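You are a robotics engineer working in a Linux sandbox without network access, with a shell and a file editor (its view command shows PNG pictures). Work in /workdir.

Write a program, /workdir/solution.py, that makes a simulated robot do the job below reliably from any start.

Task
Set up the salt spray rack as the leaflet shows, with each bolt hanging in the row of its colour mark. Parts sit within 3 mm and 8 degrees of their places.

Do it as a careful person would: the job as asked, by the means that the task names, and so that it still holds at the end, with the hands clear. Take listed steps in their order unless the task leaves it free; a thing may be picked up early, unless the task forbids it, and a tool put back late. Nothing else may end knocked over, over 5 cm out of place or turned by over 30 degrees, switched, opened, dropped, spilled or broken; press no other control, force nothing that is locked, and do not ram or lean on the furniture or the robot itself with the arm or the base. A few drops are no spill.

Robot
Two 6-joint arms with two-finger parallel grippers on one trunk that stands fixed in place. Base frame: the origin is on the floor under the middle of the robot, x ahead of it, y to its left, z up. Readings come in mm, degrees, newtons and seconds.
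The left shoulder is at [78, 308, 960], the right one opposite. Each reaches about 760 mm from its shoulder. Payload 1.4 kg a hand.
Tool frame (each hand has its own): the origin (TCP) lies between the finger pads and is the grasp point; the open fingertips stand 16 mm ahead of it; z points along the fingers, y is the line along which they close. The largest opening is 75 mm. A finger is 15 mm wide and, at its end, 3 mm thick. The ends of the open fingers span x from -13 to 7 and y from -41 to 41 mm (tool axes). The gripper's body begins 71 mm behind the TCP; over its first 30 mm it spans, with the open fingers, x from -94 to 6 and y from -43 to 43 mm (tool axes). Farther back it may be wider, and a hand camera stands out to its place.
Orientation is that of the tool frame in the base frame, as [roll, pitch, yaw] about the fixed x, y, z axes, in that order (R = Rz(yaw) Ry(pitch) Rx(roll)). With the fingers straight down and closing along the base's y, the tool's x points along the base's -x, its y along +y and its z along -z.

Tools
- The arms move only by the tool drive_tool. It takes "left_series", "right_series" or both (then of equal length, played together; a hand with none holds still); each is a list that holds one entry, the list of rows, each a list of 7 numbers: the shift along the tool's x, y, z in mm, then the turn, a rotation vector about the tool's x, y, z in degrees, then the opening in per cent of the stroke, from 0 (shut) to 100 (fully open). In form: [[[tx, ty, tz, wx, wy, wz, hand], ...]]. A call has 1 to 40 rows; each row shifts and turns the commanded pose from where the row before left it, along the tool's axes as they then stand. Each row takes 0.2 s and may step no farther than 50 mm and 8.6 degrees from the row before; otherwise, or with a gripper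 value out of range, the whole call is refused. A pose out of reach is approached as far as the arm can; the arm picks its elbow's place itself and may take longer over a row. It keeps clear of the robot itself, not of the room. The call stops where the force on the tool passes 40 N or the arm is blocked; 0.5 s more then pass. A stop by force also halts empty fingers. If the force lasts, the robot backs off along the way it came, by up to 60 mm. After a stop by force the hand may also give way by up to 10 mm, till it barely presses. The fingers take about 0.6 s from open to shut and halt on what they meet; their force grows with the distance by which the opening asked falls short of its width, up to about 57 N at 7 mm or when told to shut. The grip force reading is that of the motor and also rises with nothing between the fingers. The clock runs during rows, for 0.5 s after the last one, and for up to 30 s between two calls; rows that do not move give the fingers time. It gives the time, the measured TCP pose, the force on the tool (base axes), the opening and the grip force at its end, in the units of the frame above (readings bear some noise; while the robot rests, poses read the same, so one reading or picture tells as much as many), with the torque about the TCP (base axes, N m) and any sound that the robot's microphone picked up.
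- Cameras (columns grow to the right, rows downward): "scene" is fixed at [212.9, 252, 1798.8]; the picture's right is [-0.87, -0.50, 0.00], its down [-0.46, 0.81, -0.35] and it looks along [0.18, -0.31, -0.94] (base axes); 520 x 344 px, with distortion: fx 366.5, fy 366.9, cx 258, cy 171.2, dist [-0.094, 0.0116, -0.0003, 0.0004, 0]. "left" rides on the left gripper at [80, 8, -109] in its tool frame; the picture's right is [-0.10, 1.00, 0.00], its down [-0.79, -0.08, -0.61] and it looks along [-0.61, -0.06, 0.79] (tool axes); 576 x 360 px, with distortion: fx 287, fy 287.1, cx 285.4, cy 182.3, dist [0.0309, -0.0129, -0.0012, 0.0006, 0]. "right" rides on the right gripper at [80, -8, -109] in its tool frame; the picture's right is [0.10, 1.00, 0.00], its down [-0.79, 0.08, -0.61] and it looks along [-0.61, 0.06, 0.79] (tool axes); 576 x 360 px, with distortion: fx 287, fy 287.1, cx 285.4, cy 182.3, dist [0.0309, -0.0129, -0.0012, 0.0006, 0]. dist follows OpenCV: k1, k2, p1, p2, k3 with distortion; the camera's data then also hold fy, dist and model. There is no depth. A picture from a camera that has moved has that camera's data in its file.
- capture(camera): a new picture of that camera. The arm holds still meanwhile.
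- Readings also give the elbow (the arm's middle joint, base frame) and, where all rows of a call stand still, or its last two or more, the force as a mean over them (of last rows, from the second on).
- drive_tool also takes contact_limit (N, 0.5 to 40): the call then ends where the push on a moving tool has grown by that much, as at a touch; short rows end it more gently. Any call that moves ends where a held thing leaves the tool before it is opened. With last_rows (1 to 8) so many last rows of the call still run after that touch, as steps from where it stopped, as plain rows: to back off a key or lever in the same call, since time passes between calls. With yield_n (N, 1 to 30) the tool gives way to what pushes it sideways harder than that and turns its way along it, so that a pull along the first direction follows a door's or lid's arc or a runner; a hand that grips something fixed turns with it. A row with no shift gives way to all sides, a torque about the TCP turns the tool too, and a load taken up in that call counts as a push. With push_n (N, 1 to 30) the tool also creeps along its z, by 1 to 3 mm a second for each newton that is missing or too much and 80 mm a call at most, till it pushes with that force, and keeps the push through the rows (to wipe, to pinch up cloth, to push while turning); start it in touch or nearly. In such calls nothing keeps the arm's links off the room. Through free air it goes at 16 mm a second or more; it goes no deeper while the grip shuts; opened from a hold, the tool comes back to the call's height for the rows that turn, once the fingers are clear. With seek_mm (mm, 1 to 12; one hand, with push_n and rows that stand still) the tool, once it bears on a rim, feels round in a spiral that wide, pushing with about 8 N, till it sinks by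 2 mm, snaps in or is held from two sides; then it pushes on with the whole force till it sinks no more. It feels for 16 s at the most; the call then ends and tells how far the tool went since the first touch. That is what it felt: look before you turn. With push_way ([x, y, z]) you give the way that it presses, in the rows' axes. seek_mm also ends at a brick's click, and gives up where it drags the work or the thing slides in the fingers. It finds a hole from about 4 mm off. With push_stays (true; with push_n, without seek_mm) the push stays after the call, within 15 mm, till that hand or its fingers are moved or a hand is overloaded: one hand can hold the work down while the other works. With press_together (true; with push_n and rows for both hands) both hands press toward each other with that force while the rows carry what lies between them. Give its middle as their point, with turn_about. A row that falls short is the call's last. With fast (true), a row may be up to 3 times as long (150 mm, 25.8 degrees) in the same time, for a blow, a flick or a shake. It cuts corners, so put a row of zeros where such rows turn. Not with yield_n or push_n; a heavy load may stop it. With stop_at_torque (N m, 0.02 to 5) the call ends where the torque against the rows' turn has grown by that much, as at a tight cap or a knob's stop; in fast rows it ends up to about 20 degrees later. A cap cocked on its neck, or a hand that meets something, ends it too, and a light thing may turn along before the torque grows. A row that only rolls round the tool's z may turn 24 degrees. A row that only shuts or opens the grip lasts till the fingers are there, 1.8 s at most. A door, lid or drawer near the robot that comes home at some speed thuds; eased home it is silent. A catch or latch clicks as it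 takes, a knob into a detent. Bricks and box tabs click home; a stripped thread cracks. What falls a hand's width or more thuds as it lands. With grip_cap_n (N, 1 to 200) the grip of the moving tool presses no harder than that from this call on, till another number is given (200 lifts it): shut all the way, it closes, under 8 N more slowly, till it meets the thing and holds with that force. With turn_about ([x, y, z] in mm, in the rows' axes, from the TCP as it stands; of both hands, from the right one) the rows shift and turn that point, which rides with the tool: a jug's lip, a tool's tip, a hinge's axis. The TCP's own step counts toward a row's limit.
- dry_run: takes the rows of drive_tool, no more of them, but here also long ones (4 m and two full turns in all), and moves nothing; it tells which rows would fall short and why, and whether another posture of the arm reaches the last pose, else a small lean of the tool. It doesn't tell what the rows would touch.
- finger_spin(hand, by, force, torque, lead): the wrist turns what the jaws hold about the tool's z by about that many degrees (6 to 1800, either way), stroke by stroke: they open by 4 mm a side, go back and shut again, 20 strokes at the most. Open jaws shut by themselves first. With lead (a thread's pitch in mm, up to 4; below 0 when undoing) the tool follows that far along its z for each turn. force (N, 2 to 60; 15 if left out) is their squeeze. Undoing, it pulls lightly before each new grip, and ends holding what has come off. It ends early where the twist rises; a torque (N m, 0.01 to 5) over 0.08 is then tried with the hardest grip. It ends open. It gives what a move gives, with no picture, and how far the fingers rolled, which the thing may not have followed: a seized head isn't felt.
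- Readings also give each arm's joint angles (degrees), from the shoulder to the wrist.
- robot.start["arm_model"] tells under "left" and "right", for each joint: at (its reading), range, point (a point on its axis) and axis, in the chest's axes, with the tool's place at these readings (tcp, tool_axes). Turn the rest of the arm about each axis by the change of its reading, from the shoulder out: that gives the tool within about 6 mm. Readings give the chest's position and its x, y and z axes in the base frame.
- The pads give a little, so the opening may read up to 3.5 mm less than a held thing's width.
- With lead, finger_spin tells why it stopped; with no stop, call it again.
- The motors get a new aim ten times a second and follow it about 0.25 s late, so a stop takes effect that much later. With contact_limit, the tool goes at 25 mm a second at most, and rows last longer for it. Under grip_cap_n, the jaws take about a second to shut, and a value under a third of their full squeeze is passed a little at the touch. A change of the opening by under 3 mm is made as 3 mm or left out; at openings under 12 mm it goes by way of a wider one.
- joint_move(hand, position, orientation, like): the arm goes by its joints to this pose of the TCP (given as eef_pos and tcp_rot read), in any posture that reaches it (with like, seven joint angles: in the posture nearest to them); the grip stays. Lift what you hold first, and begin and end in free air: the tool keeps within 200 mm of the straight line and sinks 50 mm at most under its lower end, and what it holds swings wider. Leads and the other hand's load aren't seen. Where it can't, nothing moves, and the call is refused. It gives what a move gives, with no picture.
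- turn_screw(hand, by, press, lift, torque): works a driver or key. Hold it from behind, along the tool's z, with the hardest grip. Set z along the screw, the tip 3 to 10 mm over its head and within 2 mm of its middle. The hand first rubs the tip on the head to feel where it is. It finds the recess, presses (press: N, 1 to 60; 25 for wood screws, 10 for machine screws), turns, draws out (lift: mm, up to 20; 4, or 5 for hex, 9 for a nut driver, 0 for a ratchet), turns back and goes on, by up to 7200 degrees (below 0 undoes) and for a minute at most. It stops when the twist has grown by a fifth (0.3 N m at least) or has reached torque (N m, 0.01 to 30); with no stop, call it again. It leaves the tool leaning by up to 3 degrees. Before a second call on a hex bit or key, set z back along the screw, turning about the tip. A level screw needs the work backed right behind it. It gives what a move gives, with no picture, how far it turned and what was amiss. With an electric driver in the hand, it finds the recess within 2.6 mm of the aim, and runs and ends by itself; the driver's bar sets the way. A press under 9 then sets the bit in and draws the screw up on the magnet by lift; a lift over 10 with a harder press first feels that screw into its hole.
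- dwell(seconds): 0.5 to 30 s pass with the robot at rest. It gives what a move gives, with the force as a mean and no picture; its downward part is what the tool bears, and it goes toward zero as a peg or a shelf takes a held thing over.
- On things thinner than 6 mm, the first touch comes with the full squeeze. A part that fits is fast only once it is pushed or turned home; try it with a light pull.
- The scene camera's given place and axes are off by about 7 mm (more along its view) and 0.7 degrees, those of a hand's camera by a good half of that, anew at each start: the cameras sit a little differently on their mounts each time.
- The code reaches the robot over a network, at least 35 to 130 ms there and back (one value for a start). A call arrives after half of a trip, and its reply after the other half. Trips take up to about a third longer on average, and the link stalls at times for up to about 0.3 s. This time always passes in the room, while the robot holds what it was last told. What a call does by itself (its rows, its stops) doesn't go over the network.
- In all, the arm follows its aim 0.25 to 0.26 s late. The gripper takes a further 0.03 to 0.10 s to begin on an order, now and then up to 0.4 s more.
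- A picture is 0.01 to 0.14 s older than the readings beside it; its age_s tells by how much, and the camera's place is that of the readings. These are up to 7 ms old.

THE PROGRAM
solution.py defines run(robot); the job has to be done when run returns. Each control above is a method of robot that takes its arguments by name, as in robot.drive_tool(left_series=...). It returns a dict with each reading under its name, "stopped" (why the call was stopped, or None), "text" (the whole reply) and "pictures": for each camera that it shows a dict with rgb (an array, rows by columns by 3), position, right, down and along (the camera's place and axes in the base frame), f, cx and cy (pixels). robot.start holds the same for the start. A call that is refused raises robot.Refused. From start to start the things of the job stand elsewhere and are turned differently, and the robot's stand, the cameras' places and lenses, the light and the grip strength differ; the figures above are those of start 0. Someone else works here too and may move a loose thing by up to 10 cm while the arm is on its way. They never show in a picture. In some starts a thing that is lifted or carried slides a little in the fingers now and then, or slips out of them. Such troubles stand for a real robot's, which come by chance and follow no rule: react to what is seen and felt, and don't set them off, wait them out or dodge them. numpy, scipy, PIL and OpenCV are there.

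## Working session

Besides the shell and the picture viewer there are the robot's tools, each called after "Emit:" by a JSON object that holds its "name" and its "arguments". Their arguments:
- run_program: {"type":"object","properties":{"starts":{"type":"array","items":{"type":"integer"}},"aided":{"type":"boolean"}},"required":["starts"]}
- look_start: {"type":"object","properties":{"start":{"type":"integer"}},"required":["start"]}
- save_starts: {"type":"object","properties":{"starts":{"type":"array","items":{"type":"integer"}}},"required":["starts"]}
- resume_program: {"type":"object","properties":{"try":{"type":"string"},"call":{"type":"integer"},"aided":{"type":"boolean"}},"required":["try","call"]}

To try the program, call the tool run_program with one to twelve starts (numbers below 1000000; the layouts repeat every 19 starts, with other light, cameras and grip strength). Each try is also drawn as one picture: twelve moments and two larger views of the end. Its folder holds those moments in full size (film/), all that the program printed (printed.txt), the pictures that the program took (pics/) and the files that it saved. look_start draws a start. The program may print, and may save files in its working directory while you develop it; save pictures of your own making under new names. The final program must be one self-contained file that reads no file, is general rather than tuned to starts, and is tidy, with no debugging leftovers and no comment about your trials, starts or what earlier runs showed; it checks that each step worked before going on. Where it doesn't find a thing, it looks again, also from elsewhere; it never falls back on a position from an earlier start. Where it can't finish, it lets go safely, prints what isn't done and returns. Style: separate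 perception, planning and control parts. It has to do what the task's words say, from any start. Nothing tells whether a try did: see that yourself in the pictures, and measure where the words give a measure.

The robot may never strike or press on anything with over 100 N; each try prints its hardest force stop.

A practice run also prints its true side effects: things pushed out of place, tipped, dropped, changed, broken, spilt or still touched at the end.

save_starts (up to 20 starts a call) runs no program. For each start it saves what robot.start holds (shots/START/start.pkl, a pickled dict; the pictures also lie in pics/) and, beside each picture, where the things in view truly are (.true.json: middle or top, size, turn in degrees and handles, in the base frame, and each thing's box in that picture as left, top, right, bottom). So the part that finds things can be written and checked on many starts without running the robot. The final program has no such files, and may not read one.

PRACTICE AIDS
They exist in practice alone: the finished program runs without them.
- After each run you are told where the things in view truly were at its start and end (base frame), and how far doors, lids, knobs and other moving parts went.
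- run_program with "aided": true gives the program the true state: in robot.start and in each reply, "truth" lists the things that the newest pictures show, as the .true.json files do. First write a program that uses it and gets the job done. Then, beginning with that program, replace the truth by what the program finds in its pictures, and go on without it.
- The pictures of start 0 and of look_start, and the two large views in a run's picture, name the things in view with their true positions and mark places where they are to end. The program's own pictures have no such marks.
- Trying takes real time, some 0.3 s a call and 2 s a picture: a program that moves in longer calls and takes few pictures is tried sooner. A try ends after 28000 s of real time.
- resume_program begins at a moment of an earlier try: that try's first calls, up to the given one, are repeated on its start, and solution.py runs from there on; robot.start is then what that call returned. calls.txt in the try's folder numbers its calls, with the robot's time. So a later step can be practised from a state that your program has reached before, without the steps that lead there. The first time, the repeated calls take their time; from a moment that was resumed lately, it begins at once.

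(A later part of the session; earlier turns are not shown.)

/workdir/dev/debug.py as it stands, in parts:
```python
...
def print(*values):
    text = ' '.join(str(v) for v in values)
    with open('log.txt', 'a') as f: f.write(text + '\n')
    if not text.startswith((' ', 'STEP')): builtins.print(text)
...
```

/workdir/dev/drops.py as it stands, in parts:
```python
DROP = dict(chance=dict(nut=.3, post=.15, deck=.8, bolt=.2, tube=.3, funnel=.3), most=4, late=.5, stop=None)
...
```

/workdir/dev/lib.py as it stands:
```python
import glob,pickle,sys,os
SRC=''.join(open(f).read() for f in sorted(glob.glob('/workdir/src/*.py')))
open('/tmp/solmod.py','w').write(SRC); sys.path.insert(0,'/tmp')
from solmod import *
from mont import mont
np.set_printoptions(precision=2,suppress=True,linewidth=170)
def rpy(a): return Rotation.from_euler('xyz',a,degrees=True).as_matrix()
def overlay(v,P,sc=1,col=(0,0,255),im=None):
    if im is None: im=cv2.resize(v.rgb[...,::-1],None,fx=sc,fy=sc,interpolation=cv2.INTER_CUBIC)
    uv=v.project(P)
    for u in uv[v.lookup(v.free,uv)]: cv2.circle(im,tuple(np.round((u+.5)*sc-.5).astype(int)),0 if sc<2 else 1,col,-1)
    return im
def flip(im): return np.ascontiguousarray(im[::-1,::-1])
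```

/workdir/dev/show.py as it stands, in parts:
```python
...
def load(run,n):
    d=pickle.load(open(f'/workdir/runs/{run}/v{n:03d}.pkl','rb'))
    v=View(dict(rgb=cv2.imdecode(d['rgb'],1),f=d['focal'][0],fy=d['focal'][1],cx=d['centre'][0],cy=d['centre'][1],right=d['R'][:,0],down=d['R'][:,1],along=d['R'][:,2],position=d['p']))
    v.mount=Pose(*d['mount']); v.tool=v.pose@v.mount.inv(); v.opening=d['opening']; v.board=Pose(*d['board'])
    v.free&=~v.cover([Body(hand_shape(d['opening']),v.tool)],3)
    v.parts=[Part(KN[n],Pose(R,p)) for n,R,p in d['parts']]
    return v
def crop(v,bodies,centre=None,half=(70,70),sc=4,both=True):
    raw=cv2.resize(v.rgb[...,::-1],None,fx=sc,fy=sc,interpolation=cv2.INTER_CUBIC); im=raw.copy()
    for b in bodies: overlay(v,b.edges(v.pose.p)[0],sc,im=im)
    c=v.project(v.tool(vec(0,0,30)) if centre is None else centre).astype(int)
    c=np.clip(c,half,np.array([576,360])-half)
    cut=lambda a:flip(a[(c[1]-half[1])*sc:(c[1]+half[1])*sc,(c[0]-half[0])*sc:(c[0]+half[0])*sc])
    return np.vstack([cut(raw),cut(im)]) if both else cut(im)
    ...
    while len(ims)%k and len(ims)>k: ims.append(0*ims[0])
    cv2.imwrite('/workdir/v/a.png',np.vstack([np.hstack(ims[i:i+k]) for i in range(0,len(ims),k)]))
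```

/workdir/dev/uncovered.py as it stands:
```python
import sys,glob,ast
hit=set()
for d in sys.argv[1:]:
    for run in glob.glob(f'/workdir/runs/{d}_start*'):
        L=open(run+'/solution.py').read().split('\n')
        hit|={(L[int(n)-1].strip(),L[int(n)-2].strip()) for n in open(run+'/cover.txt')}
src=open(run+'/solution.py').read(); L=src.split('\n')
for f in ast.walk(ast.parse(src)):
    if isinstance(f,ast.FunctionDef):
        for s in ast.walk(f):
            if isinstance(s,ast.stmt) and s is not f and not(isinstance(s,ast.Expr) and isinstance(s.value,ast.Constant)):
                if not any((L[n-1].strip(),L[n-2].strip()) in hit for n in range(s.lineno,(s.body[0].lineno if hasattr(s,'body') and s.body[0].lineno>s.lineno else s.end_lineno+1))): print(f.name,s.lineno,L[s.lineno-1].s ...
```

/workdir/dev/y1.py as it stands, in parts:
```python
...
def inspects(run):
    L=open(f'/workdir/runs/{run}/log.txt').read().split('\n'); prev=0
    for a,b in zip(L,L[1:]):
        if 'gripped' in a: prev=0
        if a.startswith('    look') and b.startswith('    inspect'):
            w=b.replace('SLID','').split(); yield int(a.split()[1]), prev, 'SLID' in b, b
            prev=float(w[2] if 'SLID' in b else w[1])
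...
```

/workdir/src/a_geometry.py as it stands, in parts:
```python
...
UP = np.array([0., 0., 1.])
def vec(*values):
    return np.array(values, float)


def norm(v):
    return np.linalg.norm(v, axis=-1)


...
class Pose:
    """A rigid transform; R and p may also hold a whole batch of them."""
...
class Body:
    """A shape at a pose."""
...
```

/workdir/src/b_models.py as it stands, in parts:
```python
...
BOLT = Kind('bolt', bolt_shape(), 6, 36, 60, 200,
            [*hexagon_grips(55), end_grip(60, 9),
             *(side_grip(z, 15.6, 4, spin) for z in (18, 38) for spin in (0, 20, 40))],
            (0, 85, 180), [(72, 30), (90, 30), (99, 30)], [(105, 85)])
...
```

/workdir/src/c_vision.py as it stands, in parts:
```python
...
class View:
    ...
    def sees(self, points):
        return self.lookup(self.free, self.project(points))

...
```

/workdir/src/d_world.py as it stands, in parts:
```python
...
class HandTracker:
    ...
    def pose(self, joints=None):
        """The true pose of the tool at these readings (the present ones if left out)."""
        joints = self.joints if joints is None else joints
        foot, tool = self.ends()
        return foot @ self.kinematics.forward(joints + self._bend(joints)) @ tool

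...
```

Emit:
{"name": "run_program", "arguments": {"starts": [216,115,116,119,120,123]}}

```text
start 216: the program ran to its end; ended at 662 s after 415 calls; force stops 0; side effects: none; picture: runs/033_start216/film.png
truly, at the start (base frame, mm): plated sample nut middle [308.0, -172.0, 759.0], turned -109.0 degrees; plated sample nut middle [489.0, -124.0, 759.0], turned 59.0 degrees; rack post middle [280.0, 365.0, 792.0], turned -90.0 degrees; rack post middle [280.0, 313.0, 792.0], turned -90.0 degrees; rack post middle [280.0, 261.0, 792.0], turned -90.0 degrees; rack post middle [280.0, 209.0, 792.0], turned -90.0 degrees; rack deck middle [410.0, 290.0, 775.0], turned -90.0 degrees; zinc sample bolt middle [369.0, -343.0, 782.0], turned -16.0 degrees; zinc sample bolt middle [548.0, -241.0, 750.0], turned 40.0 degrees; yellow sample bolt middle [189.0, -163.0, 770.0], turned 135.0 degrees; yellow sample bolt middle [240.0, -423.0, 770.0], turned -123.0 degrees; black sample bolt middle [337.0, -240.0, 782.0], turned -87.0 degrees; black sample bolt middle [338.0, -417.0, 770.0], turned 128.0 degrees; fog collector tube middle [513.0, -321.0, 782.0], turned 42.0 degrees; fog collector funnel middle [203.0, -312.0, 764.0], turned -15.0 degrees; salt spray rack base middle [360.0, 15.0, 770.0], turned -90.0 degrees
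truly, at the end (base frame, mm): plated sample nut middle [325.0, -60.0, 775.0], turned -151.0 degrees; plated sample nut middle [324.0, -104.0, 775.0], turned 31.0 degrees; rack post middle [405.0, -13.0, 796.0], turned -150.0 degrees; rack post middle [316.0, -13.0, 796.0], turned -135.0 degrees; rack post middle [316.0, 137.0, 796.0], turned -102.0 degrees; rack post middle [404.0, 137.0, 796.0], turned -103.0 degrees; rack deck middle [360.0, 62.0, 839.0], turned -90.0 degrees; zinc sample bolt middle [393.0, 107.0, 812.0], turned 35.0 degrees; zinc sample bolt middle [326.0, 106.0, 812.0], turned -89.0 degrees; yellow sample bolt middle [325.0, 61.0, 812.0], turned -88.0 degrees; yellow sample bolt middle [394.0, 62.0, 812.0], turned -30.0 degrees; black sample bolt middle [325.0, 16.0, 812.0], turned -30.0 degrees; black sample bolt middle [394.0, 16.0, 812.0], turned -150.0 degrees; fog collector tube middle [388.0, -84.0, 799.0], turned 74.0 degrees; fog collector funnel middle [388.0, -82.0, 854.0], turned -82.0 degrees; orange cloth middle [479.0, -482.0, 761.0], its own corners [[546.0, -455.0, 757.0], [526.0, -567.0, 762.0], [533.0, -511.0, 792.0], [442.0, -396.0, 741.0]], 22% lying open
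Trouble with a zinc bolt: FORCED DROP at row 13 of 20, [ 254. -517.  878.]
Trouble with a zinc bolt: FORCED DROP at row 29 of 34, [294.  81. 962.]
Trouble with a yellow bolt: the bolt is not where it was
Trouble with the funnel: a move was stopped: stopped in row 6 (right hand): the held thing left the tool; the commanded pose is now the measured one
The rack is set up.

start 115: the program ran to its end; ended at 687 s after 411 calls; force stops 0; side effects: none; picture: runs/033_start115/film.png
truly, at the start (base frame, mm): plated sample nut middle [515.0, -461.0, 759.0], turned -25.0 degrees; plated sample nut middle [356.0, -188.0, 747.0], turned -143.0 degrees; rack post middle [430.0, 265.0, 792.0], turned -90.0 degrees; rack post middle [430.0, 213.0, 792.0], turned -90.0 degrees; rack post middle [430.0, 161.0, 792.0], turned -90.0 degrees; rack post middle [430.0, 109.0, 792.0], turned -90.0 degrees; rack deck middle [560.0, 190.0, 775.0], turned -90.0 degrees; zinc sample bolt middle [353.0, -305.0, 770.0], turned -13.0 degrees; zinc sample bolt middle [679.0, -228.0, 770.0], turned 15.0 degrees; yellow sample bolt middle [467.0, -496.0, 770.0], turned 75.0 degrees; yellow sample bolt middle [694.0, -325.0, 770.0], turned -178.0 degrees; black sample bolt middle [481.0, -289.0, 782.0], turned -117.0 degrees; black sample bolt middle [412.0, -206.0, 782.0], turned 42.0 degrees; fog collector tube middle [353.0, -240.0, 782.0], turned 8.0 degrees; fog collector funnel middle [390.0, -477.0, 776.0], turned 125.0 degrees; salt spray rack work board middle [510.0, -85.0, 761.0], turned -90.0 degrees
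truly, at the end (base frame, mm): plated sample nut middle [474.0, -203.0, 775.0], turned 30.0 degrees; plated sample nut middle [475.0, -160.0, 775.0], turned -150.0 degrees; rack post middle [554.0, 36.0, 796.0], turned -121.0 degrees; rack post middle [466.0, 36.0, 796.0], turned -104.0 degrees; rack post middle [466.0, -114.0, 796.0], turned -119.0 degrees; rack post middle [554.0, -113.0, 796.0], turned -120.0 degrees; rack deck middle [509.0, -39.0, 839.0], turned -90.0 degrees; zinc sample bolt middle [543.0, 7.0, 812.0], turned -31.0 degrees; zinc sample bolt middle [475.0, 6.0, 812.0], turned 91.0 degrees; yellow sample bolt middle [475.0, -39.0, 812.0], turned -31.0 degrees; yellow sample bolt middle [544.0, -38.0, 812.0], turned -149.0 degrees; black sample bolt middle [476.0, -84.0, 812.0], turned -90.0 degrees; black sample bolt middle [543.0, -83.0, 812.0], turned 30.0 degrees; fog collector tube middle [538.0, -184.0, 799.0], turned 7.0 degrees; fog collector funnel middle [539.0, -184.0, 854.0], turned 171.0 degrees
Trouble with a nut: FORCED DROP at row 3 of 15, [ 525. -394.  879.]
Trouble with a yellow bolt: FORCED DROP at row 11 of 18, [ 575. -168.  899.]
The rack is set up.

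start 116: the program ran to its end; ended at 797 s after 490 calls; force stops 0; side effects: none; picture: runs/033_start116/film.png
truly, at the start (base frame, mm): plated sample nut middle [558.0, -280.0, 747.0], turned -137.0 degrees; plated sample nut middle [392.0, -583.0, 747.0], turned -32.0 degrees; rack post middle [330.0, 215.0, 792.0], turned -90.0 degrees; rack post middle [330.0, 163.0, 792.0], turned -90.0 degrees; rack post middle [330.0, 111.0, 792.0], turned -90.0 degrees; rack post middle [330.0, 59.0, 792.0], turned -90.0 degrees; rack deck middle [460.0, 140.0, 775.0], turned -90.0 degrees; zinc sample bolt middle [259.0, -491.0, 770.0], turned 132.0 degrees; zinc sample bolt middle [338.0, -322.0, 782.0], turned -155.0 degrees; yellow sample bolt middle [254.0, -327.0, 770.0], turned 61.0 degrees; yellow sample bolt middle [536.0, -464.0, 782.0], turned 66.0 degrees; black sample bolt middle [550.0, -354.0, 770.0], turned -18.0 degrees; black sample bolt middle [250.0, -389.0, 770.0], turned -64.0 degrees; fog collector tube middle [284.0, -237.0, 794.0], turned 170.0 degrees; fog collector funnel middle [335.0, -495.0, 778.0], turned -90.0 degrees; salt spray rack work board middle [410.0, -135.0, 761.0], turned -90.0 degrees
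truly, at the end (base frame, mm): plated sample nut middle [375.0, -254.0, 775.0], turned -151.0 degrees; plated sample nut middle [375.0, -209.0, 775.0], turned 90.0 degrees; rack post middle [366.0, -13.0, 796.0], turned 71.0 degrees; rack post middle [454.0, -13.0, 796.0], turned -102.0 degrees; rack post middle [366.0, -163.0, 796.0], turned -135.0 degrees; rack post middle [454.0, -163.0, 796.0], turned -120.0 degrees; rack deck middle [410.0, -88.0, 839.0], turned -90.0 degrees; zinc sample bolt middle [377.0, -44.0, 812.0], turned -151.0 degrees; zinc sample bolt middle [444.0, -43.0, 812.0], turned -149.0 degrees; yellow sample bolt middle [377.0, -88.0, 812.0], turned 30.0 degrees; yellow sample bolt middle [444.0, -88.0, 812.0], turned 91.0 degrees; black sample bolt middle [376.0, -133.0, 812.0], turned -30.0 degrees; black sample bolt middle [444.0, -133.0, 812.0], turned -30.0 degrees; fog collector tube middle [438.0, -233.0, 799.0], turned 172.0 degrees; fog collector funnel middle [437.0, -234.0, 854.0], turned -60.0 degrees; orange cloth middle [529.0, -632.0, 761.0], its own corners [[596.0, -605.0, 757.0], [576.0, -717.0, 762.0], [583.0, -661.0, 792.0], [492.0, -546.0, 741.0]], 22% lying open
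Trouble with a nut: FORCED DROP at row 10 of 23, [ 434. -366.  878.]
Trouble with the deck: FORCED DROP at row 9 of 11, [411. -80. 871.]
Trouble with a post: FORCED DROP at row 11 of 16, [ 500. -374.  908.]
Trouble with a zinc bolt: FORCED DROP at row 15 of 19, [352. -55. 924.]
The rack is set up.

start 119: the program ran to its end; ended at 779 s after 451 calls; force stops 0; side effects: none; picture: runs/033_start119/film.png
truly, at the start (base frame, mm): plated sample nut middle [436.0, -368.0, 747.0], turned -96.0 degrees; plated sample nut middle [573.0, -39.0, 759.0], turned -156.0 degrees; rack post middle [380.0, 415.0, 792.0], turned -90.0 degrees; rack post middle [380.0, 363.0, 792.0], turned -90.0 degrees; rack post middle [380.0, 311.0, 792.0], turned -90.0 degrees; rack post middle [380.0, 259.0, 792.0], turned -90.0 degrees; rack deck middle [510.0, 340.0, 775.0], turned -90.0 degrees; zinc sample bolt middle [291.0, -253.0, 770.0], turned 93.0 degrees; zinc sample bolt middle [292.0, -127.0, 770.0], turned 170.0 degrees; yellow sample bolt middle [354.0, -66.0, 782.0], turned -46.0 degrees; yellow sample bolt middle [538.0, -110.0, 782.0], turned -68.0 degrees; black sample bolt middle [600.0, -221.0, 770.0], turned -155.0 degrees; black sample bolt middle [554.0, -301.0, 782.0], turned -88.0 degrees; fog collector tube middle [347.0, -205.0, 794.0], turned -4.0 degrees; fog collector funnel middle [294.0, -322.0, 764.0], turned 158.0 degrees; salt spray rack base middle [460.0, 65.0, 770.0], turned -90.0 degrees
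truly, at the end (base frame, mm): plated sample nut middle [426.0, -9.0, 775.0], turned -150.0 degrees; plated sample nut middle [426.0, -54.0, 775.0], turned 150.0 degrees; rack post middle [505.0, 186.0, 796.0], turned -118.0 degrees; rack post middle [417.0, 186.0, 796.0], turned -123.0 degrees; rack post middle [505.0, 37.0, 796.0], turned -133.0 degrees; rack post middle [417.0, 36.0, 796.0], turned -122.0 degrees; rack deck middle [461.0, 112.0, 839.0], turned -90.0 degrees; zinc sample bolt middle [427.0, 157.0, 812.0], turned 89.0 degrees; zinc sample bolt middle [495.0, 157.0, 812.0], turned -150.0 degrees; yellow sample bolt middle [494.0, 112.0, 812.0], turned 29.0 degrees; yellow sample bolt middle [427.0, 112.0, 812.0], turned -29.0 degrees; black sample bolt middle [427.0, 67.0, 812.0], turned -89.0 degrees; black sample bolt middle [495.0, 66.0, 812.0], turned -31.0 degrees; fog collector tube middle [489.0, -33.0, 799.0], turned 10.0 degrees; fog collector funnel middle [490.0, -34.0, 854.0], turned 129.0 degrees; orange cloth middle [579.0, -432.0, 761.0], its own corners [[646.0, -405.0, 757.0], [626.0, -517.0, 762.0], [633.0, -461.0, 792.0], [542.0, -346.0, 741.0]], 22% lying open
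Trouble with a nut: the nut is not where it was
Trouble with a nut: FORCED DROP at row 16 of 18, [436. -11. 819.]
Trouble with a post: FORCED DROP at row 11 of 14, [516.  41. 841.]
Trouble with the deck: FORCED DROP at row 9 of 11, [473. 115. 869.]
The rack is set up.

start 120: the program ran to its end; ended at 1391 s after 650 calls; force stops 0; side effects: none; picture: runs/033_start120/film.png
truly, at the start (base frame, mm): plated sample nut middle [507.0, -509.0, 759.0], turned 80.0 degrees; plated sample nut middle [321.0, -499.0, 754.0], turned -147.0 degrees; rack post middle [380.0, 215.0, 792.0], turned -90.0 degrees; rack post middle [380.0, 163.0, 792.0], turned -90.0 degrees; rack post middle [380.0, 111.0, 792.0], turned -90.0 degrees; rack post middle [380.0, 59.0, 792.0], turned -90.0 degrees; rack deck middle [510.0, 140.0, 775.0], turned -90.0 degrees; zinc sample bolt middle [449.0, -583.0, 770.0], turned -156.0 degrees; zinc sample bolt middle [607.0, -267.0, 770.0], turned 147.0 degrees; yellow sample bolt middle [438.0, -391.0, 782.0], turned 6.0 degrees; yellow sample bolt middle [456.0, -444.0, 782.0], turned 65.0 degrees; black sample bolt middle [443.0, -313.0, 782.0], turned 141.0 degrees; black sample bolt middle [601.0, -476.0, 770.0], turned -112.0 degrees; fog collector tube middle [268.0, -310.0, 756.0], turned -93.0 degrees; fog collector funnel middle [277.0, -424.0, 760.0], turned 76.0 degrees; salt spray rack base middle [460.0, -135.0, 770.0], turned -90.0 degrees
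truly, at the end (base frame, mm): plated sample nut middle [426.0, -208.0, 775.0], turned 149.0 degrees; plated sample nut middle [425.0, -253.0, 775.0], turned -150.0 degrees; rack post middle [417.0, -13.0, 796.0], turned -120.0 degrees; rack post middle [417.0, -162.0, 796.0], turned -121.0 degrees; rack deck middle [461.0, -87.0, 839.0], turned -90.0 degrees; zinc sample bolt middle [449.0, -583.0, 770.0], turned -156.0 degrees; zinc sample bolt middle [535.0, -105.0, 782.0], turned -167.0 degrees; yellow sample bolt middle [438.0, -391.0, 782.0], turned 6.0 degrees; yellow sample bolt middle [456.0, -444.0, 782.0], turned 65.0 degrees; black sample bolt middle [443.0, -313.0, 782.0], turned 141.0 degrees; black sample bolt middle [601.0, -476.0, 770.0], turned -112.0 degrees; fog collector tube middle [268.0, -310.0, 756.0], turned -93.0 degrees; fog collector funnel middle [277.0, -424.0, 760.0], turned 76.0 degrees; orange cloth middle [579.0, -632.0, 761.0], its own corners [[646.0, -605.0, 757.0], [626.0, -717.0, 762.0], [633.0, -661.0, 792.0], [542.0, -546.0, 741.0]], 22% lying open; salt spray rack work board middle [460.0, -135.0, 761.0], turned -90.0 degrees
Trouble with a nut: FORCED DROP at row 17 of 24, [ 435. -239.  882.]
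Trouble with a post: FORCED DROP at row 1 of 15, [378. 155. 891.]
Trouble with a zinc bolt: FORCED DROP at row 9 of 12, [497. -59. 894.]
Giving up: Trouble('too many tries for a zinc bolt')
Traceback (most recent call last):
  File "solution.py", line 2398, in run
    self.build()
    ~~~~~~~~~~^^
  File "solution.py", line 2386, in build
    raise Trouble(f'too many tries for {step.name}')
<run_path>.Trouble: too many tries for a zinc bolt

Not done: a zinc bolt
Not done: a zinc bolt
Not done: a yellow bolt
Not done: a yellow bolt
Not done: a black bolt
Not done: a black bolt
Not done: the collector tube
Not done: the funnel
The rack is not finished.

start 123: the program ran to its end; ended at 890 s after 521 calls; force stops 0; side effects: none; picture: runs/033_start123/film.png
truly, at the start (base frame, mm): plated sample nut middle [490.0, -409.0, 747.0], turned 21.0 degrees; plated sample nut middle [354.0, -269.0, 747.0], turned 164.0 degrees; rack post middle [430.0, 365.0, 792.0], turned -90.0 degrees; rack post middle [430.0, 313.0, 792.0], turned -90.0 degrees; rack post middle [430.0, 261.0, 792.0], turned -90.0 degrees; rack post middle [430.0, 209.0, 792.0], turned -90.0 degrees; rack deck middle [560.0, 290.0, 775.0], turned -90.0 degrees; zinc sample bolt middle [429.0, -243.0, 782.0], turned -146.0 degrees; zinc sample bolt middle [493.0, -308.0, 782.0], turned 91.0 degrees; yellow sample bolt middle [652.0, -311.0, 770.0], turned -88.0 degrees; yellow sample bolt middle [413.0, -404.0, 770.0], turned -68.0 degrees; black sample bolt middle [686.0, -255.0, 770.0], turned 82.0 degrees; black sample bolt middle [504.0, -361.0, 782.0], turned 92.0 degrees; fog collector tube middle [334.0, -206.0, 756.0], turned 119.0 degrees; fog collector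 funnel middle [653.0, -157.0, 764.0], turned 78.0 degrees; salt spray rack base middle [510.0, 15.0, 770.0], turned -90.0 degrees
truly, at the end (base frame, mm): plated sample nut middle [475.0, -59.0, 775.0], turned 29.0 degrees; plated sample nut middle [475.0, -104.0, 775.0], turned 91.0 degrees; rack post middle [466.0, 137.0, 796.0], turned -130.0 degrees; rack post middle [466.0, -13.0, 796.0], turned -136.0 degrees; rack post middle [554.0, -13.0, 796.0], turned -105.0 degrees; rack deck middle [511.0, 62.0, 839.0], turned -90.0 degrees; zinc sample bolt middle [545.0, 107.0, 812.0], turned -150.0 degrees; zinc sample bolt middle [477.0, 107.0, 812.0], turned 149.0 degrees; yellow sample bolt middle [476.0, 61.0, 812.0], turned -30.0 degrees; yellow sample bolt middle [544.0, 63.0, 812.0], turned -30.0 degrees; black sample bolt middle [477.0, 17.0, 812.0], turned -90.0 degrees; black sample bolt middle [545.0, 17.0, 812.0], turned 151.0 degrees; fog collector tube middle [538.0, -84.0, 799.0], turned -34.0 degrees; fog collector funnel middle [537.0, -84.0, 854.0], turned 93.0 degrees
Trouble with a nut: FORCED DROP at row 11 of 12, [459. -91. 819.]
Trouble with a nut: a move was stopped: it was out of reach
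While setting the nut aside: a move was stopped: it was out of reach
Trouble with a post: FORCED DROP at row 12 of 16, [454.   3. 875.]
Trouble with a zinc bolt: FORCED DROP at row 15 of 17, [464. 123. 897.]
Trouble with a black bolt: FORCED DROP at row 4 of 14, [ 640. -158.  901.]
Trouble with a black bolt: a move was stopped: stopped in row 4 (right hand): the held thing left the tool; the commanded pose is now the measured one
The rack is set up.
```

```bash
cd /workdir; python dev/uncovered.py 033; grep -nE "STEP|found|lost|Trouble|While|hop|abandon|placed|examine \[ ?5[2-4]" runs/033_start120/log.txt | tail -70 | cut -c1-200
```

```text
probe_groups 302 def finger(levels):
probe_groups 307 def group(jaw, fixed=np.zeros((0, 3))):
probe_groups 311 rails = np.linspace((-94, 25, -62), (6, 25, -62), 7)
probe_groups 312 body = [(x, y, -62) for x in np.linspace(-94, 6, 7) for y in np.linspace(-43, 43, 5)]
probe_groups 313 body += [(x, y, z) for x in (-94, 6) for y in np.linspace(-43, 43, 5) for z in (-80, -100)]
probe_groups 314 motor = np.vstack([circle(32, z, 8, -HAND_ASIDE) for z in (-120, -150, -180)])
probe_groups 315 cube = np.array([(x, y, z) for x in (-14, 0, 14) for y in (-14, 0, 14) for z in (-26, 1)])
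probe_groups 316 camera = cube @ rot([0, -37.6, 0]).T + (80, 8, -109)
probe_groups 317 stick = np.linspace((0, 4, -114), (70, 8, -114), 5)
probe_groups 318 return [group(finger((FINGER_TIP, 10, 4))), group(finger((-3, -11, -20, -30, -41, -53))),
probe_groups 303 return np.vstack([np.linspace(section[a], section[b], 2 + int(norm(section[a] - section[b]) / 12))
probe_groups 308 shifts = np.repeat([(0, .5, 0), (0, -.5, 0), (0, 0, 0)], [len(jaw), len(jaw), len(fixed)], axis=0)
probe_groups 309 return np.vstack([jaw, jaw * [1, -1, 1], fixed]), shifts
deck_shape 470 shape = Shape(4).box(-56, 56, -87, 87, 0, 8, foot=True).box(-4.8, 4.8, -24.7, 24.7, 8, 30, foot=True)
deck_shape 471 for side in (-1, 1):
deck_shape 476 return shape
deck_shape 472 for y in (-75, 75):
deck_shape 474 for y in ROWS:
deck_shape 473 shape.ring(5.4, 8, 44 * side, y)
deck_shape 475 shape.ring(8.4, 8, 34 * side, y)
nut_shape 480 return Shape(3).prism(circle(13.6, 14.1, 6), 0, foot=True).ring(9, 14.1).ring(9, 0)
bolt_shape 484 return Shape(3).prism(circle(13.8, 59.8, 6), 50.8, foot=True).cone(7.8, 0, 7.8, 50.8).ring(7.4, 2)
post_shape 488 shape = Shape(3).cone(5, 0, 5, 9.7).cone(7.9, 9.7, 7.9, 66).cone(5, 66, 5, 75.4)
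post_shape 489 return shape.ring(4.9, .2).ring(7.9, 9.7).ring(7.9, 66).ring(4.9, 75.4)
tube_shape 493 return Shape(4).cone(16.1, 0, 16.1, 84.8).ring(16.1, 0).ring(16.1, 84.8).ring(13.2, 84.8)
funnel_shape 497 shape = Shape(4).cone(11.2, 0, 11.2, 8.8).cone(14.2, 8.8, 28, 36.8).cone(28, 36.8, 28, 48)
funnel_shape 498 return shape.ring(11.2, 0).ring(14.2, 8.8).ring(28, 48).ring(25.9, 48)
pinches 504 return turns, height * UP - turns @ vec(-1.5, 0, place), np.full(len(turns), width), costs + np.zeros(len(turn
side_grip 509 pitches = np.arange(-180, 180, 5)
side_grip 510 costs = cost + np.minimum(abs(pitches) / 40, 2) ** 2 + 7 * (height > 50) * np.exp(-((pitches + 30) / 24) ** 2)
side_grip 511 return pinches(tool_turn(spin, pitches), costs, height, width, place)
hexagon_grips 515 return [side_grip(height, 27.7 * np.cos(np.radians(30 - abs(spin))), cost, spin)
end_grip 521 spins, banks = np.meshgrid(np.arange(0, 60, 5), (-90, 90))
end_grip 522 return pinches(tool_turn(spins.ravel(), 0, banks.ravel()), cost, length / 2, length)
find_leaflet 1037 return None
find_cloth 1060 return None
plan_views 1593 break
plan_hop 1763 return None
run 2423 print('The rack is not begun: its board does not show.')
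remember_truth 2439 if t['name'].endswith('base') or t['name'].endswith('board'): TRUE['base'] = t['centre']
remember_truth 2439 if t['name'].endswith('base') or t['name'].endswith('board'): TRUE['base'] = t['centre']
truth_of 2442 W = worker.world.board @ Pose(None, (-TRUE['base'][0], -TRUE['base'][1], 0))
truth_of 2443 c = part.pose(vec(0, 0, CENTRES[part.kind.name]))
truth_of 2444 ts = [t for t in worker.truth if t['name'].split()[-1] == part.kind.name]
truth_of 2445 if not ts: return None
truth_of 2446 t = min(ts, key=lambda t: norm(W(vec(*t['centre'])) - c))
truth_of 2447 return c - W(vec(*t['centre'])), t
truth_of 2445 if not ts: return None
note 2460 part.told = 1; print('      OFF', part.kind.name, part.middle, r[0], r[1].get('tilt'))
note 2460 part.told = 1; print('      OFF', part.kind.name, part.middle, r[0], r[1].get('tilt'))
go 2491 except Trouble: pass
run 2504 except SystemExit: print('stopped for practice')
_line 2511 if code.co_filename.endswith('solution.py'): _hit.write(f'{line}\n')
_line 2512 return _sys.monitoring.DISABLE
_line 2511 if code.co_filename.endswith('solution.py'): _hit.write(f'{line}\n')
finger 303 return np.vstack([np.linspace(section[a], section[b], 2 + int(norm(section[a] - section[b]) / 12))
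group 308 shifts = np.repeat([(0, .5, 0), (0, -.5, 0), (0, 0, 0)], [len(jaw), len(jaw), len(fixed)], axis=0)
group 309 return np.vstack([jaw, jaw * [1, -1, 1], fixed]), shifts
__init__ 539 self.name, self.shape, self.count, self.middle = name, shape, count, vec(0, 0, middle)
__init__ 540 self.period, self.force, self.poises, self.falls, self.echoes = period, force, vec(*poises), falls, echoes
__init__ 541 self.skin = np.vstack([shape.points] + [
__init__ 544 self.length = self.skin[:, 2].max()
__init__ 545 turns, places, widths, costs = joined(grips)
__init__ 546 x, y, z = np.moveaxis(Pose(turns, places).inv()(self.skin), -1, 0)
__init__ 547 swept = (z < FINGER_TIP + 1) & (x < 7) & (x > finger_back(z, FULL_FLARE) - 1)
__init__ 548 free = ~(swept & ((abs(y) > widths[:, None] / 2 + 1.5) | (z < -55))).any(1)
__init__ 549 self.holds, self.widths, self.costs = Pose(turns, places)[free], widths[free], costs[free]
__init__ 550 step = np.clip(400 / norm(self.skin - self.middle).max(), 6, 20)
__init__ 551 self.rests = [attitude(heading, tilt, spin) for tilt, spin in [*((tilt, 30) for tilt in poises), *leans]
__init__ 553 self.slants = [attitude(heading, tilt, spin) for tilt in range(13, 90 if reversible else 170, 13)
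__init__ 556 turns = np.array([attitude(spin, tilt) for tilt in (0, 180)[:1 + reversible]
__init__ 558 self.alike = Pose(turns, self.middle - turns @ self.middle)
learn 876 self.covariance = self.covariance + np.diag(self.SPREAD ** 2) / 25
turn_right_way 1400 tube.pose = reverse
lose 1409 self.openness = 0.
read_marks 1477 return None
_read 1815 self.joints = np.delete(reply[self.name + '_joint angles'], 2)
play 1843 raise Trouble(f'a move was refused: {refusal}') from refusal
slide 1894 raise Trouble('a place is out of reach')
go 1971 raise Trouble('a place is out of reach')
go 1978 self.arm.slide([self.arm.pose.shifted(40 * UP)])
go 1979 route = plan_route(relief, self.tracker, self.arm.joints, joints, widest, load)
go 1981 raise Trouble('there is no clear route')
survey 2009 continue
inspect 2023 raise Trouble(f'the {self.held.kind.name} has slipped out')
pick 2057 raise Trouble(f'the {part.kind.name} has moved')
pick 2062 world.lose(part)
pick 2063 arm.grip(opening)
pick 2064 raise
grasp 2087 raise Trouble('the fingers missed the part')
grasp 2085 break
put 2114 self.world.hints.append(seat(self.held.kind.middle))
put 2115 raise Trouble(f'the {self.held.kind.name} does not go into its place')
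hover 2122 raise Trouble(f'the hand does not fit where the {self.held.kind.name} is to go')
hover 2130 world.lose(site.carrier)
hover 2131 raise Trouble(f'the {site.carrier.kind.name} is not where it was')
insert 2167 self.inspect([self.look()], RESTING, seat(self.held.kind.middle)[2] + site.depth)
insert 2171 break
release 2187 world.lose(part)
release 2188 raise Trouble(f'the {part.kind.name} does not show where it was set down')
look_around 2320 raise Trouble('the colour marks do not show')
plan 2348 self.world.hints += [part.middle for part in (strays + parts)[:1]]
plan 2349 raise Trouble(f'there is no way to grip {step.name}')
run 2410 print(f'The {worker.arm.name} hand is not parked: {trouble}')
733:  examine [ 548. -564.] False bolt 0.47 3 (array([ 551.22, -582.84,  753.22]), array([0.7 , 0.7 , 0.15]))
735:  examine [ 532. -600.] False bolt 0.45 3 (array([ 567.78, -596.31,  747.35]), array([0.93, 0.36, 0.06]))
746:  examine [ 548. -564.] True bolt 0.49 3 (array([ 554.09, -584.27,  751.2 ]), array([0.51, 0.79, 0.34]))
747:  examine [ 532. -600.] True bolt 0.45 1 (array([ 559.54, -584.7 ,  751.63]), array([0.48, 0.73, 0.48]))
749:STEP a zinc bolt (34, 92.0, 781.7) try 13
768:  examine [ 536. -556.] False bolt 0.47 2 (array([ 511.66, -558.4 ,  747.34]), array([0.91, 0.4 , 0.08]))
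769:  examine [ 548. -600.] False bolt 0.37 1 (array([ 577.92, -593.02,  752.06]), array([0.9 , 0.23, 0.36]))
770:  examine [ 520. -124.] False bolt 0.36 2 (array([ 524.19, -110.42,  789.74]), array([-0.05, -0.04,  1.  ]))
774:  examine [ 520. -680.] False None 0.0 0 None
781:  examine [ 536. -556.] True bolt 0.69 4 (array([ 529.6 , -560.72,  762.6 ]), array([ 0.83,  0.19, -0.53]))
782:  examine [ 548. -600.] True bolt 0.41 1 (array([ 572.59, -593.08,  774.19]), array([0.43, 0.24, 0.87]))
783:  examine [ 520. -124.] True bolt 0.17 2 (array([ 524.79, -109.18,  772.34]), array([ 0.04,  0.28, -0.96]))
784:STEP a zinc bolt (34, 92.0, 781.7) try 14
802:  examine [ 540. -604.] False bolt 0.47 4 (array([ 550.93, -597.47,  750.62]), array([0.86, 0.51, 0.01]))
805:  examine [ 524. -116.] False None 0.0 0 None
815:  examine [ 540. -604.] True bolt 0.43 4 (array([ 558.7 , -591.23,  766.94]), array([0.19, 0.28, 0.94]))
817:STEP a zinc bolt (34, 92.0, 781.7) try 15
857:  examine [ 532. -596.] False bolt 0.52 3 (array([ 538.82, -569.74,  750.18]), array([0.81, 0.59, 0.09]))
859:  examine [ 536. -568.] False bolt 0.52 2 (array([ 537.14, -569.02,  751.22]), array([0.84, 0.53, 0.07]))
870:  examine [ 532. -596.] True bolt 0.54 3 (array([ 542.91, -563.37,  754.02]), array([ 0.73,  0.6 , -0.33]))
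871:  examine [ 536. -568.] True bolt 0.62 5 (array([ 530.75, -560.54,  776.56]), array([-0.57, -0.24,  0.78]))
873:STEP a zinc bolt (34, 92.0, 781.7) try 16
889:  examine [ 536. -604.] False bolt 0.47 2 (array([ 554.13, -596.6 ,  748.35]), array([0.86, 0.5 , 0.12]))
891:  examine [ 524. -112.] False bolt 0.29 4 (array([ 525.71, -107.33,  787.67]), array([0.04, 0.01, 1.  ]))
902:  examine [ 536. -604.] True bolt 0.45 0 (array([ 555.84, -582.91,  751.53]), array([0.48, 0.77, 0.41]))
903:  examine [ 524. -112.] True bolt 0.12 0 (array([526.95, -92.73, 775.93]), array([-0.19,  0.36, -0.91]))
905:STEP a zinc bolt (34, 92.0, 781.7) try 17
920:  examine [ 536. -560.] False bolt 0.44 0 (array([ 528.99, -554.71,  748.86]), array([ 0.97,  0.24, -0.04]))
922:  examine [ 520. -608.] False bolt 0.59 6 (array([ 542.19, -603.54,  753.56]), array([0.89, 0.43, 0.16]))
923:  examine [ 520. -676.] False None 0.0 0 None
924:  examine [ 520. -120.] False None 0.0 0 None
933:  examine [ 536. -560.] True bolt 0.57 2 (array([ 529.37, -559.85,  763.37]), array([ 0.83,  0.15, -0.54]))
934:  examine [ 520. -608.] True bolt 0.55 5 (array([ 544.62, -602.76,  753.1 ]), array([ 0.92,  0.35, -0.18]))
936:STEP a zinc bolt (34, 92.0, 781.7) try 18
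977:  examine [ 544. -560.] False bolt 0.43 1 (array([ 544.07, -571.25,  752.66]), array([ 0.62,  0.79, -0.04]))
990:  examine [ 544. -560.] True bolt 0.58 6 (array([ 556.06, -581.09,  758.72]), array([-0.  ,  0.77,  0.64]))
993:STEP a zinc bolt (34, 92.0, 781.7) try 19
1012:  examine [ 544. -600.] False None 0.0 0 None
1013:  examine [ 536. -564.] False bolt 0.46 1 (array([ 533.59, -565.64,  752.17]), array([0.92, 0.4 , 0.02]))
1014:  examine [ 524. -116.] False bolt 0.22 2 (array([ 524.52, -111.17,  790.  ]), array([-0.01,  0.01,  1.  ]))
1020:  examine [ 532. -684.] False None 0.0 0 None
1025:  examine [ 536. -564.] True bolt 0.48 2 (array([ 549.13, -579.99,  759.52]), array([0.24, 0.71, 0.66]))
1026:  examine [ 544. -600.] True bolt 0.49 3 (array([ 553.29, -582.93,  752.71]), array([0.49, 0.8 , 0.34]))
1028:STEP a zinc bolt (34, 92.0, 781.7) try 20
1044:  examine [ 536. -600.] False bolt 0.46 2 (array([ 537.56, -569.78,  751.42]), array([ 0.75,  0.67, -0.02]))
1046:  examine [ 524. -556.] False bolt 0.49 1 (array([ 537.33, -567.52,  750.59]), array([0.84, 0.54, 0.06]))
1052:  examine [ 524. -108.] False None 0.0 0 None
1057:  examine [ 536. -600.] True bolt 0.4 2 (array([ 546.31, -572.59,  742.78]), array([0.68, 0.72, 0.15]))
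1059:  examine [ 524. -556.] True bolt 0.56 4 (array([ 532.92, -560.52,  771.94]), array([-0.63, -0.15,  0.76]))
1060:STEP a zinc bolt (34, 92.0, 781.7) try 21
1105:  examine [ 540. -600.] False bolt 0.54 6 (array([ 570.34, -593.54,  759.26]), array([0.91, 0.35, 0.21]))
1117:STEP a zinc bolt (34, 92.0, 781.7) try 22
1137:  examine [ 536. -560.] False bolt 0.48 3 (array([ 503.25, -559.23,  749.16]), array([0.84, 0.54, 0.06]))
1138:  examine [ 532. -604.] False bolt 0.46 3 (array([ 545.21, -603.9 ,  750.92]), array([0.89, 0.36, 0.29]))
1141:  examine [ 524. -116.] False bolt 0.17 0 (array([ 525.01, -110.59,  787.99]), array([ 0.01, -0.  ,  1.  ]))
1150:  examine [ 536. -560.] True bolt 0.57 6 (array([ 529.67, -562.76,  758.  ]), array([ 0.88,  0.3 , -0.37]))
1151:  examine [ 532. -604.] True bolt 0.55 6 (array([ 550.86, -585.19,  760.05]), array([0.16, 0.8 , 0.58]))
1153:STEP a zinc bolt (34, 92.0, 781.7) try 23
1170:  examine [ 532. -556.] False bolt 0.43 0 (array([ 539.45, -570.02,  751.88]), array([0.84, 0.54, 0.07]))
1171:  examine [ 540. -600.] False bolt 0.5 2 (array([ 553.88, -582.09,  751.39]), array([0.6 , 0.78, 0.17]))
1172:  examine [ 524. -680.] False None 0.0 0 None
1183:  examine [ 532. -556.] True bolt 0.49 1 (array([ 535.9 , -561.33,  760.01]), array([ 0.86,  0.14, -0.48]))
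1184:  examine [ 540. -600.] True bolt 0.49 2 (array([ 556.75, -581.87,  750.5 ]), array([0.52, 0.8 , 0.29]))
1185:  examine [ 524. -680.] True bolt 0.47 1 (array([ 494.76, -655.44,  745.96]), array([ 0.54, -0.83, -0.12]))
1186:STEP a zinc bolt (34, 92.0, 781.7) try 24
1228:  examine [ 524. -560.] False None 0.0 0 None
1242:  examine [ 524. -560.] True bolt 0.65 9 (array([ 529.4 , -559.1 ,  776.09]), array([-0.64, -0.21,  0.74]))
1243:Giving up: Trouble('too many tries for a zinc bolt')
1249:    raise Trouble(f'too many tries for {step.name}')
1250:<run_path>.Trouble: too many tries for a zinc bolt
```

```bash
cd /workdir; grep -n -A45 "FORCED DROP at row 9" runs/033_start120/log.txt | cut -c1-170 | grep -v "refit"; cd dev; cat > t3.py <<'E'
from show import *
import re
run='033_start120'
t=open(f'/workdir/runs/{run}/log.txt').read().split('FORCED DROP at row 9')[1]
ns=[int(n) for n in re.findall(r'look (\d+)',t)]
v=load(run,ns[0]); print(v.board.p, ns[0], ns[-1])
P=v.board(vec(75,30,785))
ims=[]
for n in ns[:70]:
    v=load(run,n)
    if v.sees(P) and norm(v.pose.p-P)<380 and len(ims)<18:
        im=crop(v,[Body(BOLT.shape,Pose(None,P-33*UP))],centre=P,half=(45,45),sc=3,both=False).copy(); cv2.putText(im,str(n),(4,18),0,.6,(0,255,255),2); ims.append(im)
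while len(ims)%6: ims.append(0*ims[0])
cv2.imwrite('/workdir/v/a.png',np.vstack([np.hstack(ims[i:i+6]) for i in range(0,len(ims),6)]))
E
python t3.py
```

```text
297:Trouble with a zinc bolt: FORCED DROP at row 9 of 12, [497. -59. 894.]
298-    abandon True 0.13100731599547238 0 [497.09 -58.63 894.37]
299-STEP a zinc bolt (34, 92.0, 781.7) try 2
300-    look 67 l t 375.8 0.61 717 [-0.42 -0.47  0.18  0.2   0.13 -0.06]
301-    look 68 l t 378.3 0.58 966 [-0.13  0.38  0.73  0.03 -0.11  0.12]
302-    look 69 l t 380.5 0.61 1005 [-0.22 -0.53 -0.01 -0.07 -0.07 -0.05]
303-    look 70 l t 382.7 0.58 891 [-0.78  0.31 -0.09  0.02  0.12 -0.03]
304-    look 71 l t 384.8 0.56 964 [ 0.26 -0.31  0.32 -0.   -0.28 -0.03]
320-  examine [ 284. -292.] False None 0.0 0 None
321-  examine [ 276. -384.] False None 0.0 0 None
322-  examine [756. 160.] False None 0.0 0 None
323-  examine [824. 172.] False None 0.0 0 None
324-  examine [ 420. -348.] False None 0.0 0 None
325-  examine [456. 152.] False None 0.0 0 None
326-  examine [468. 112.] False None 0.0 0 None
327-  examine [ 380. -392.] False None 0.0 0 None
328-  examine [ 480. -476.] False None 0.0 0 None
329-  examine [516. 152.] False None 0.0 0 None
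330-  examine [ 496. -532.] False None 0.0 0 None
331-  examine [ 336. -132.] False None 0.0 0 None
332-  examine [360. 200.] False None 0.0 0 None
333-  examine [ 284. -292.] True None 0.0 0 None
334-  examine [ 276. -384.] True None 0.0 0 None
335-  examine [756. 160.] True None 0.0 0 None
336-STEP a zinc bolt (34, 92.0, 781.7) try 3
337-    look 72 l t 395.3 0.57 654 [-0.9   0.39  0.33  0.03  0.09 -0.04]
338-    look 73 l t 397.3 0.59 492 [-0.23 -0.26 -0.95  0.16  0.13  0.04]
339-    look 74 l t 399.9 0.63 1223 [-0.17  0.17 -0.26 -0.02 -0.02 -0.15]
340-    look 75 l t 402.5 0.58 972 [-0.59  0.1  -0.31  0.    0.15  0.11]
341-    look 76 l t 405.2 0.58 647 [ 0.09  0.15  0.37 -0.02  0.03  0.07]
342-    look 77 l t 409.8 0.59 968 [ 0.03 -1.04 -0.63 -0.21  0.05 -0.03]
[ 452. -138.    0.] 67 269
```

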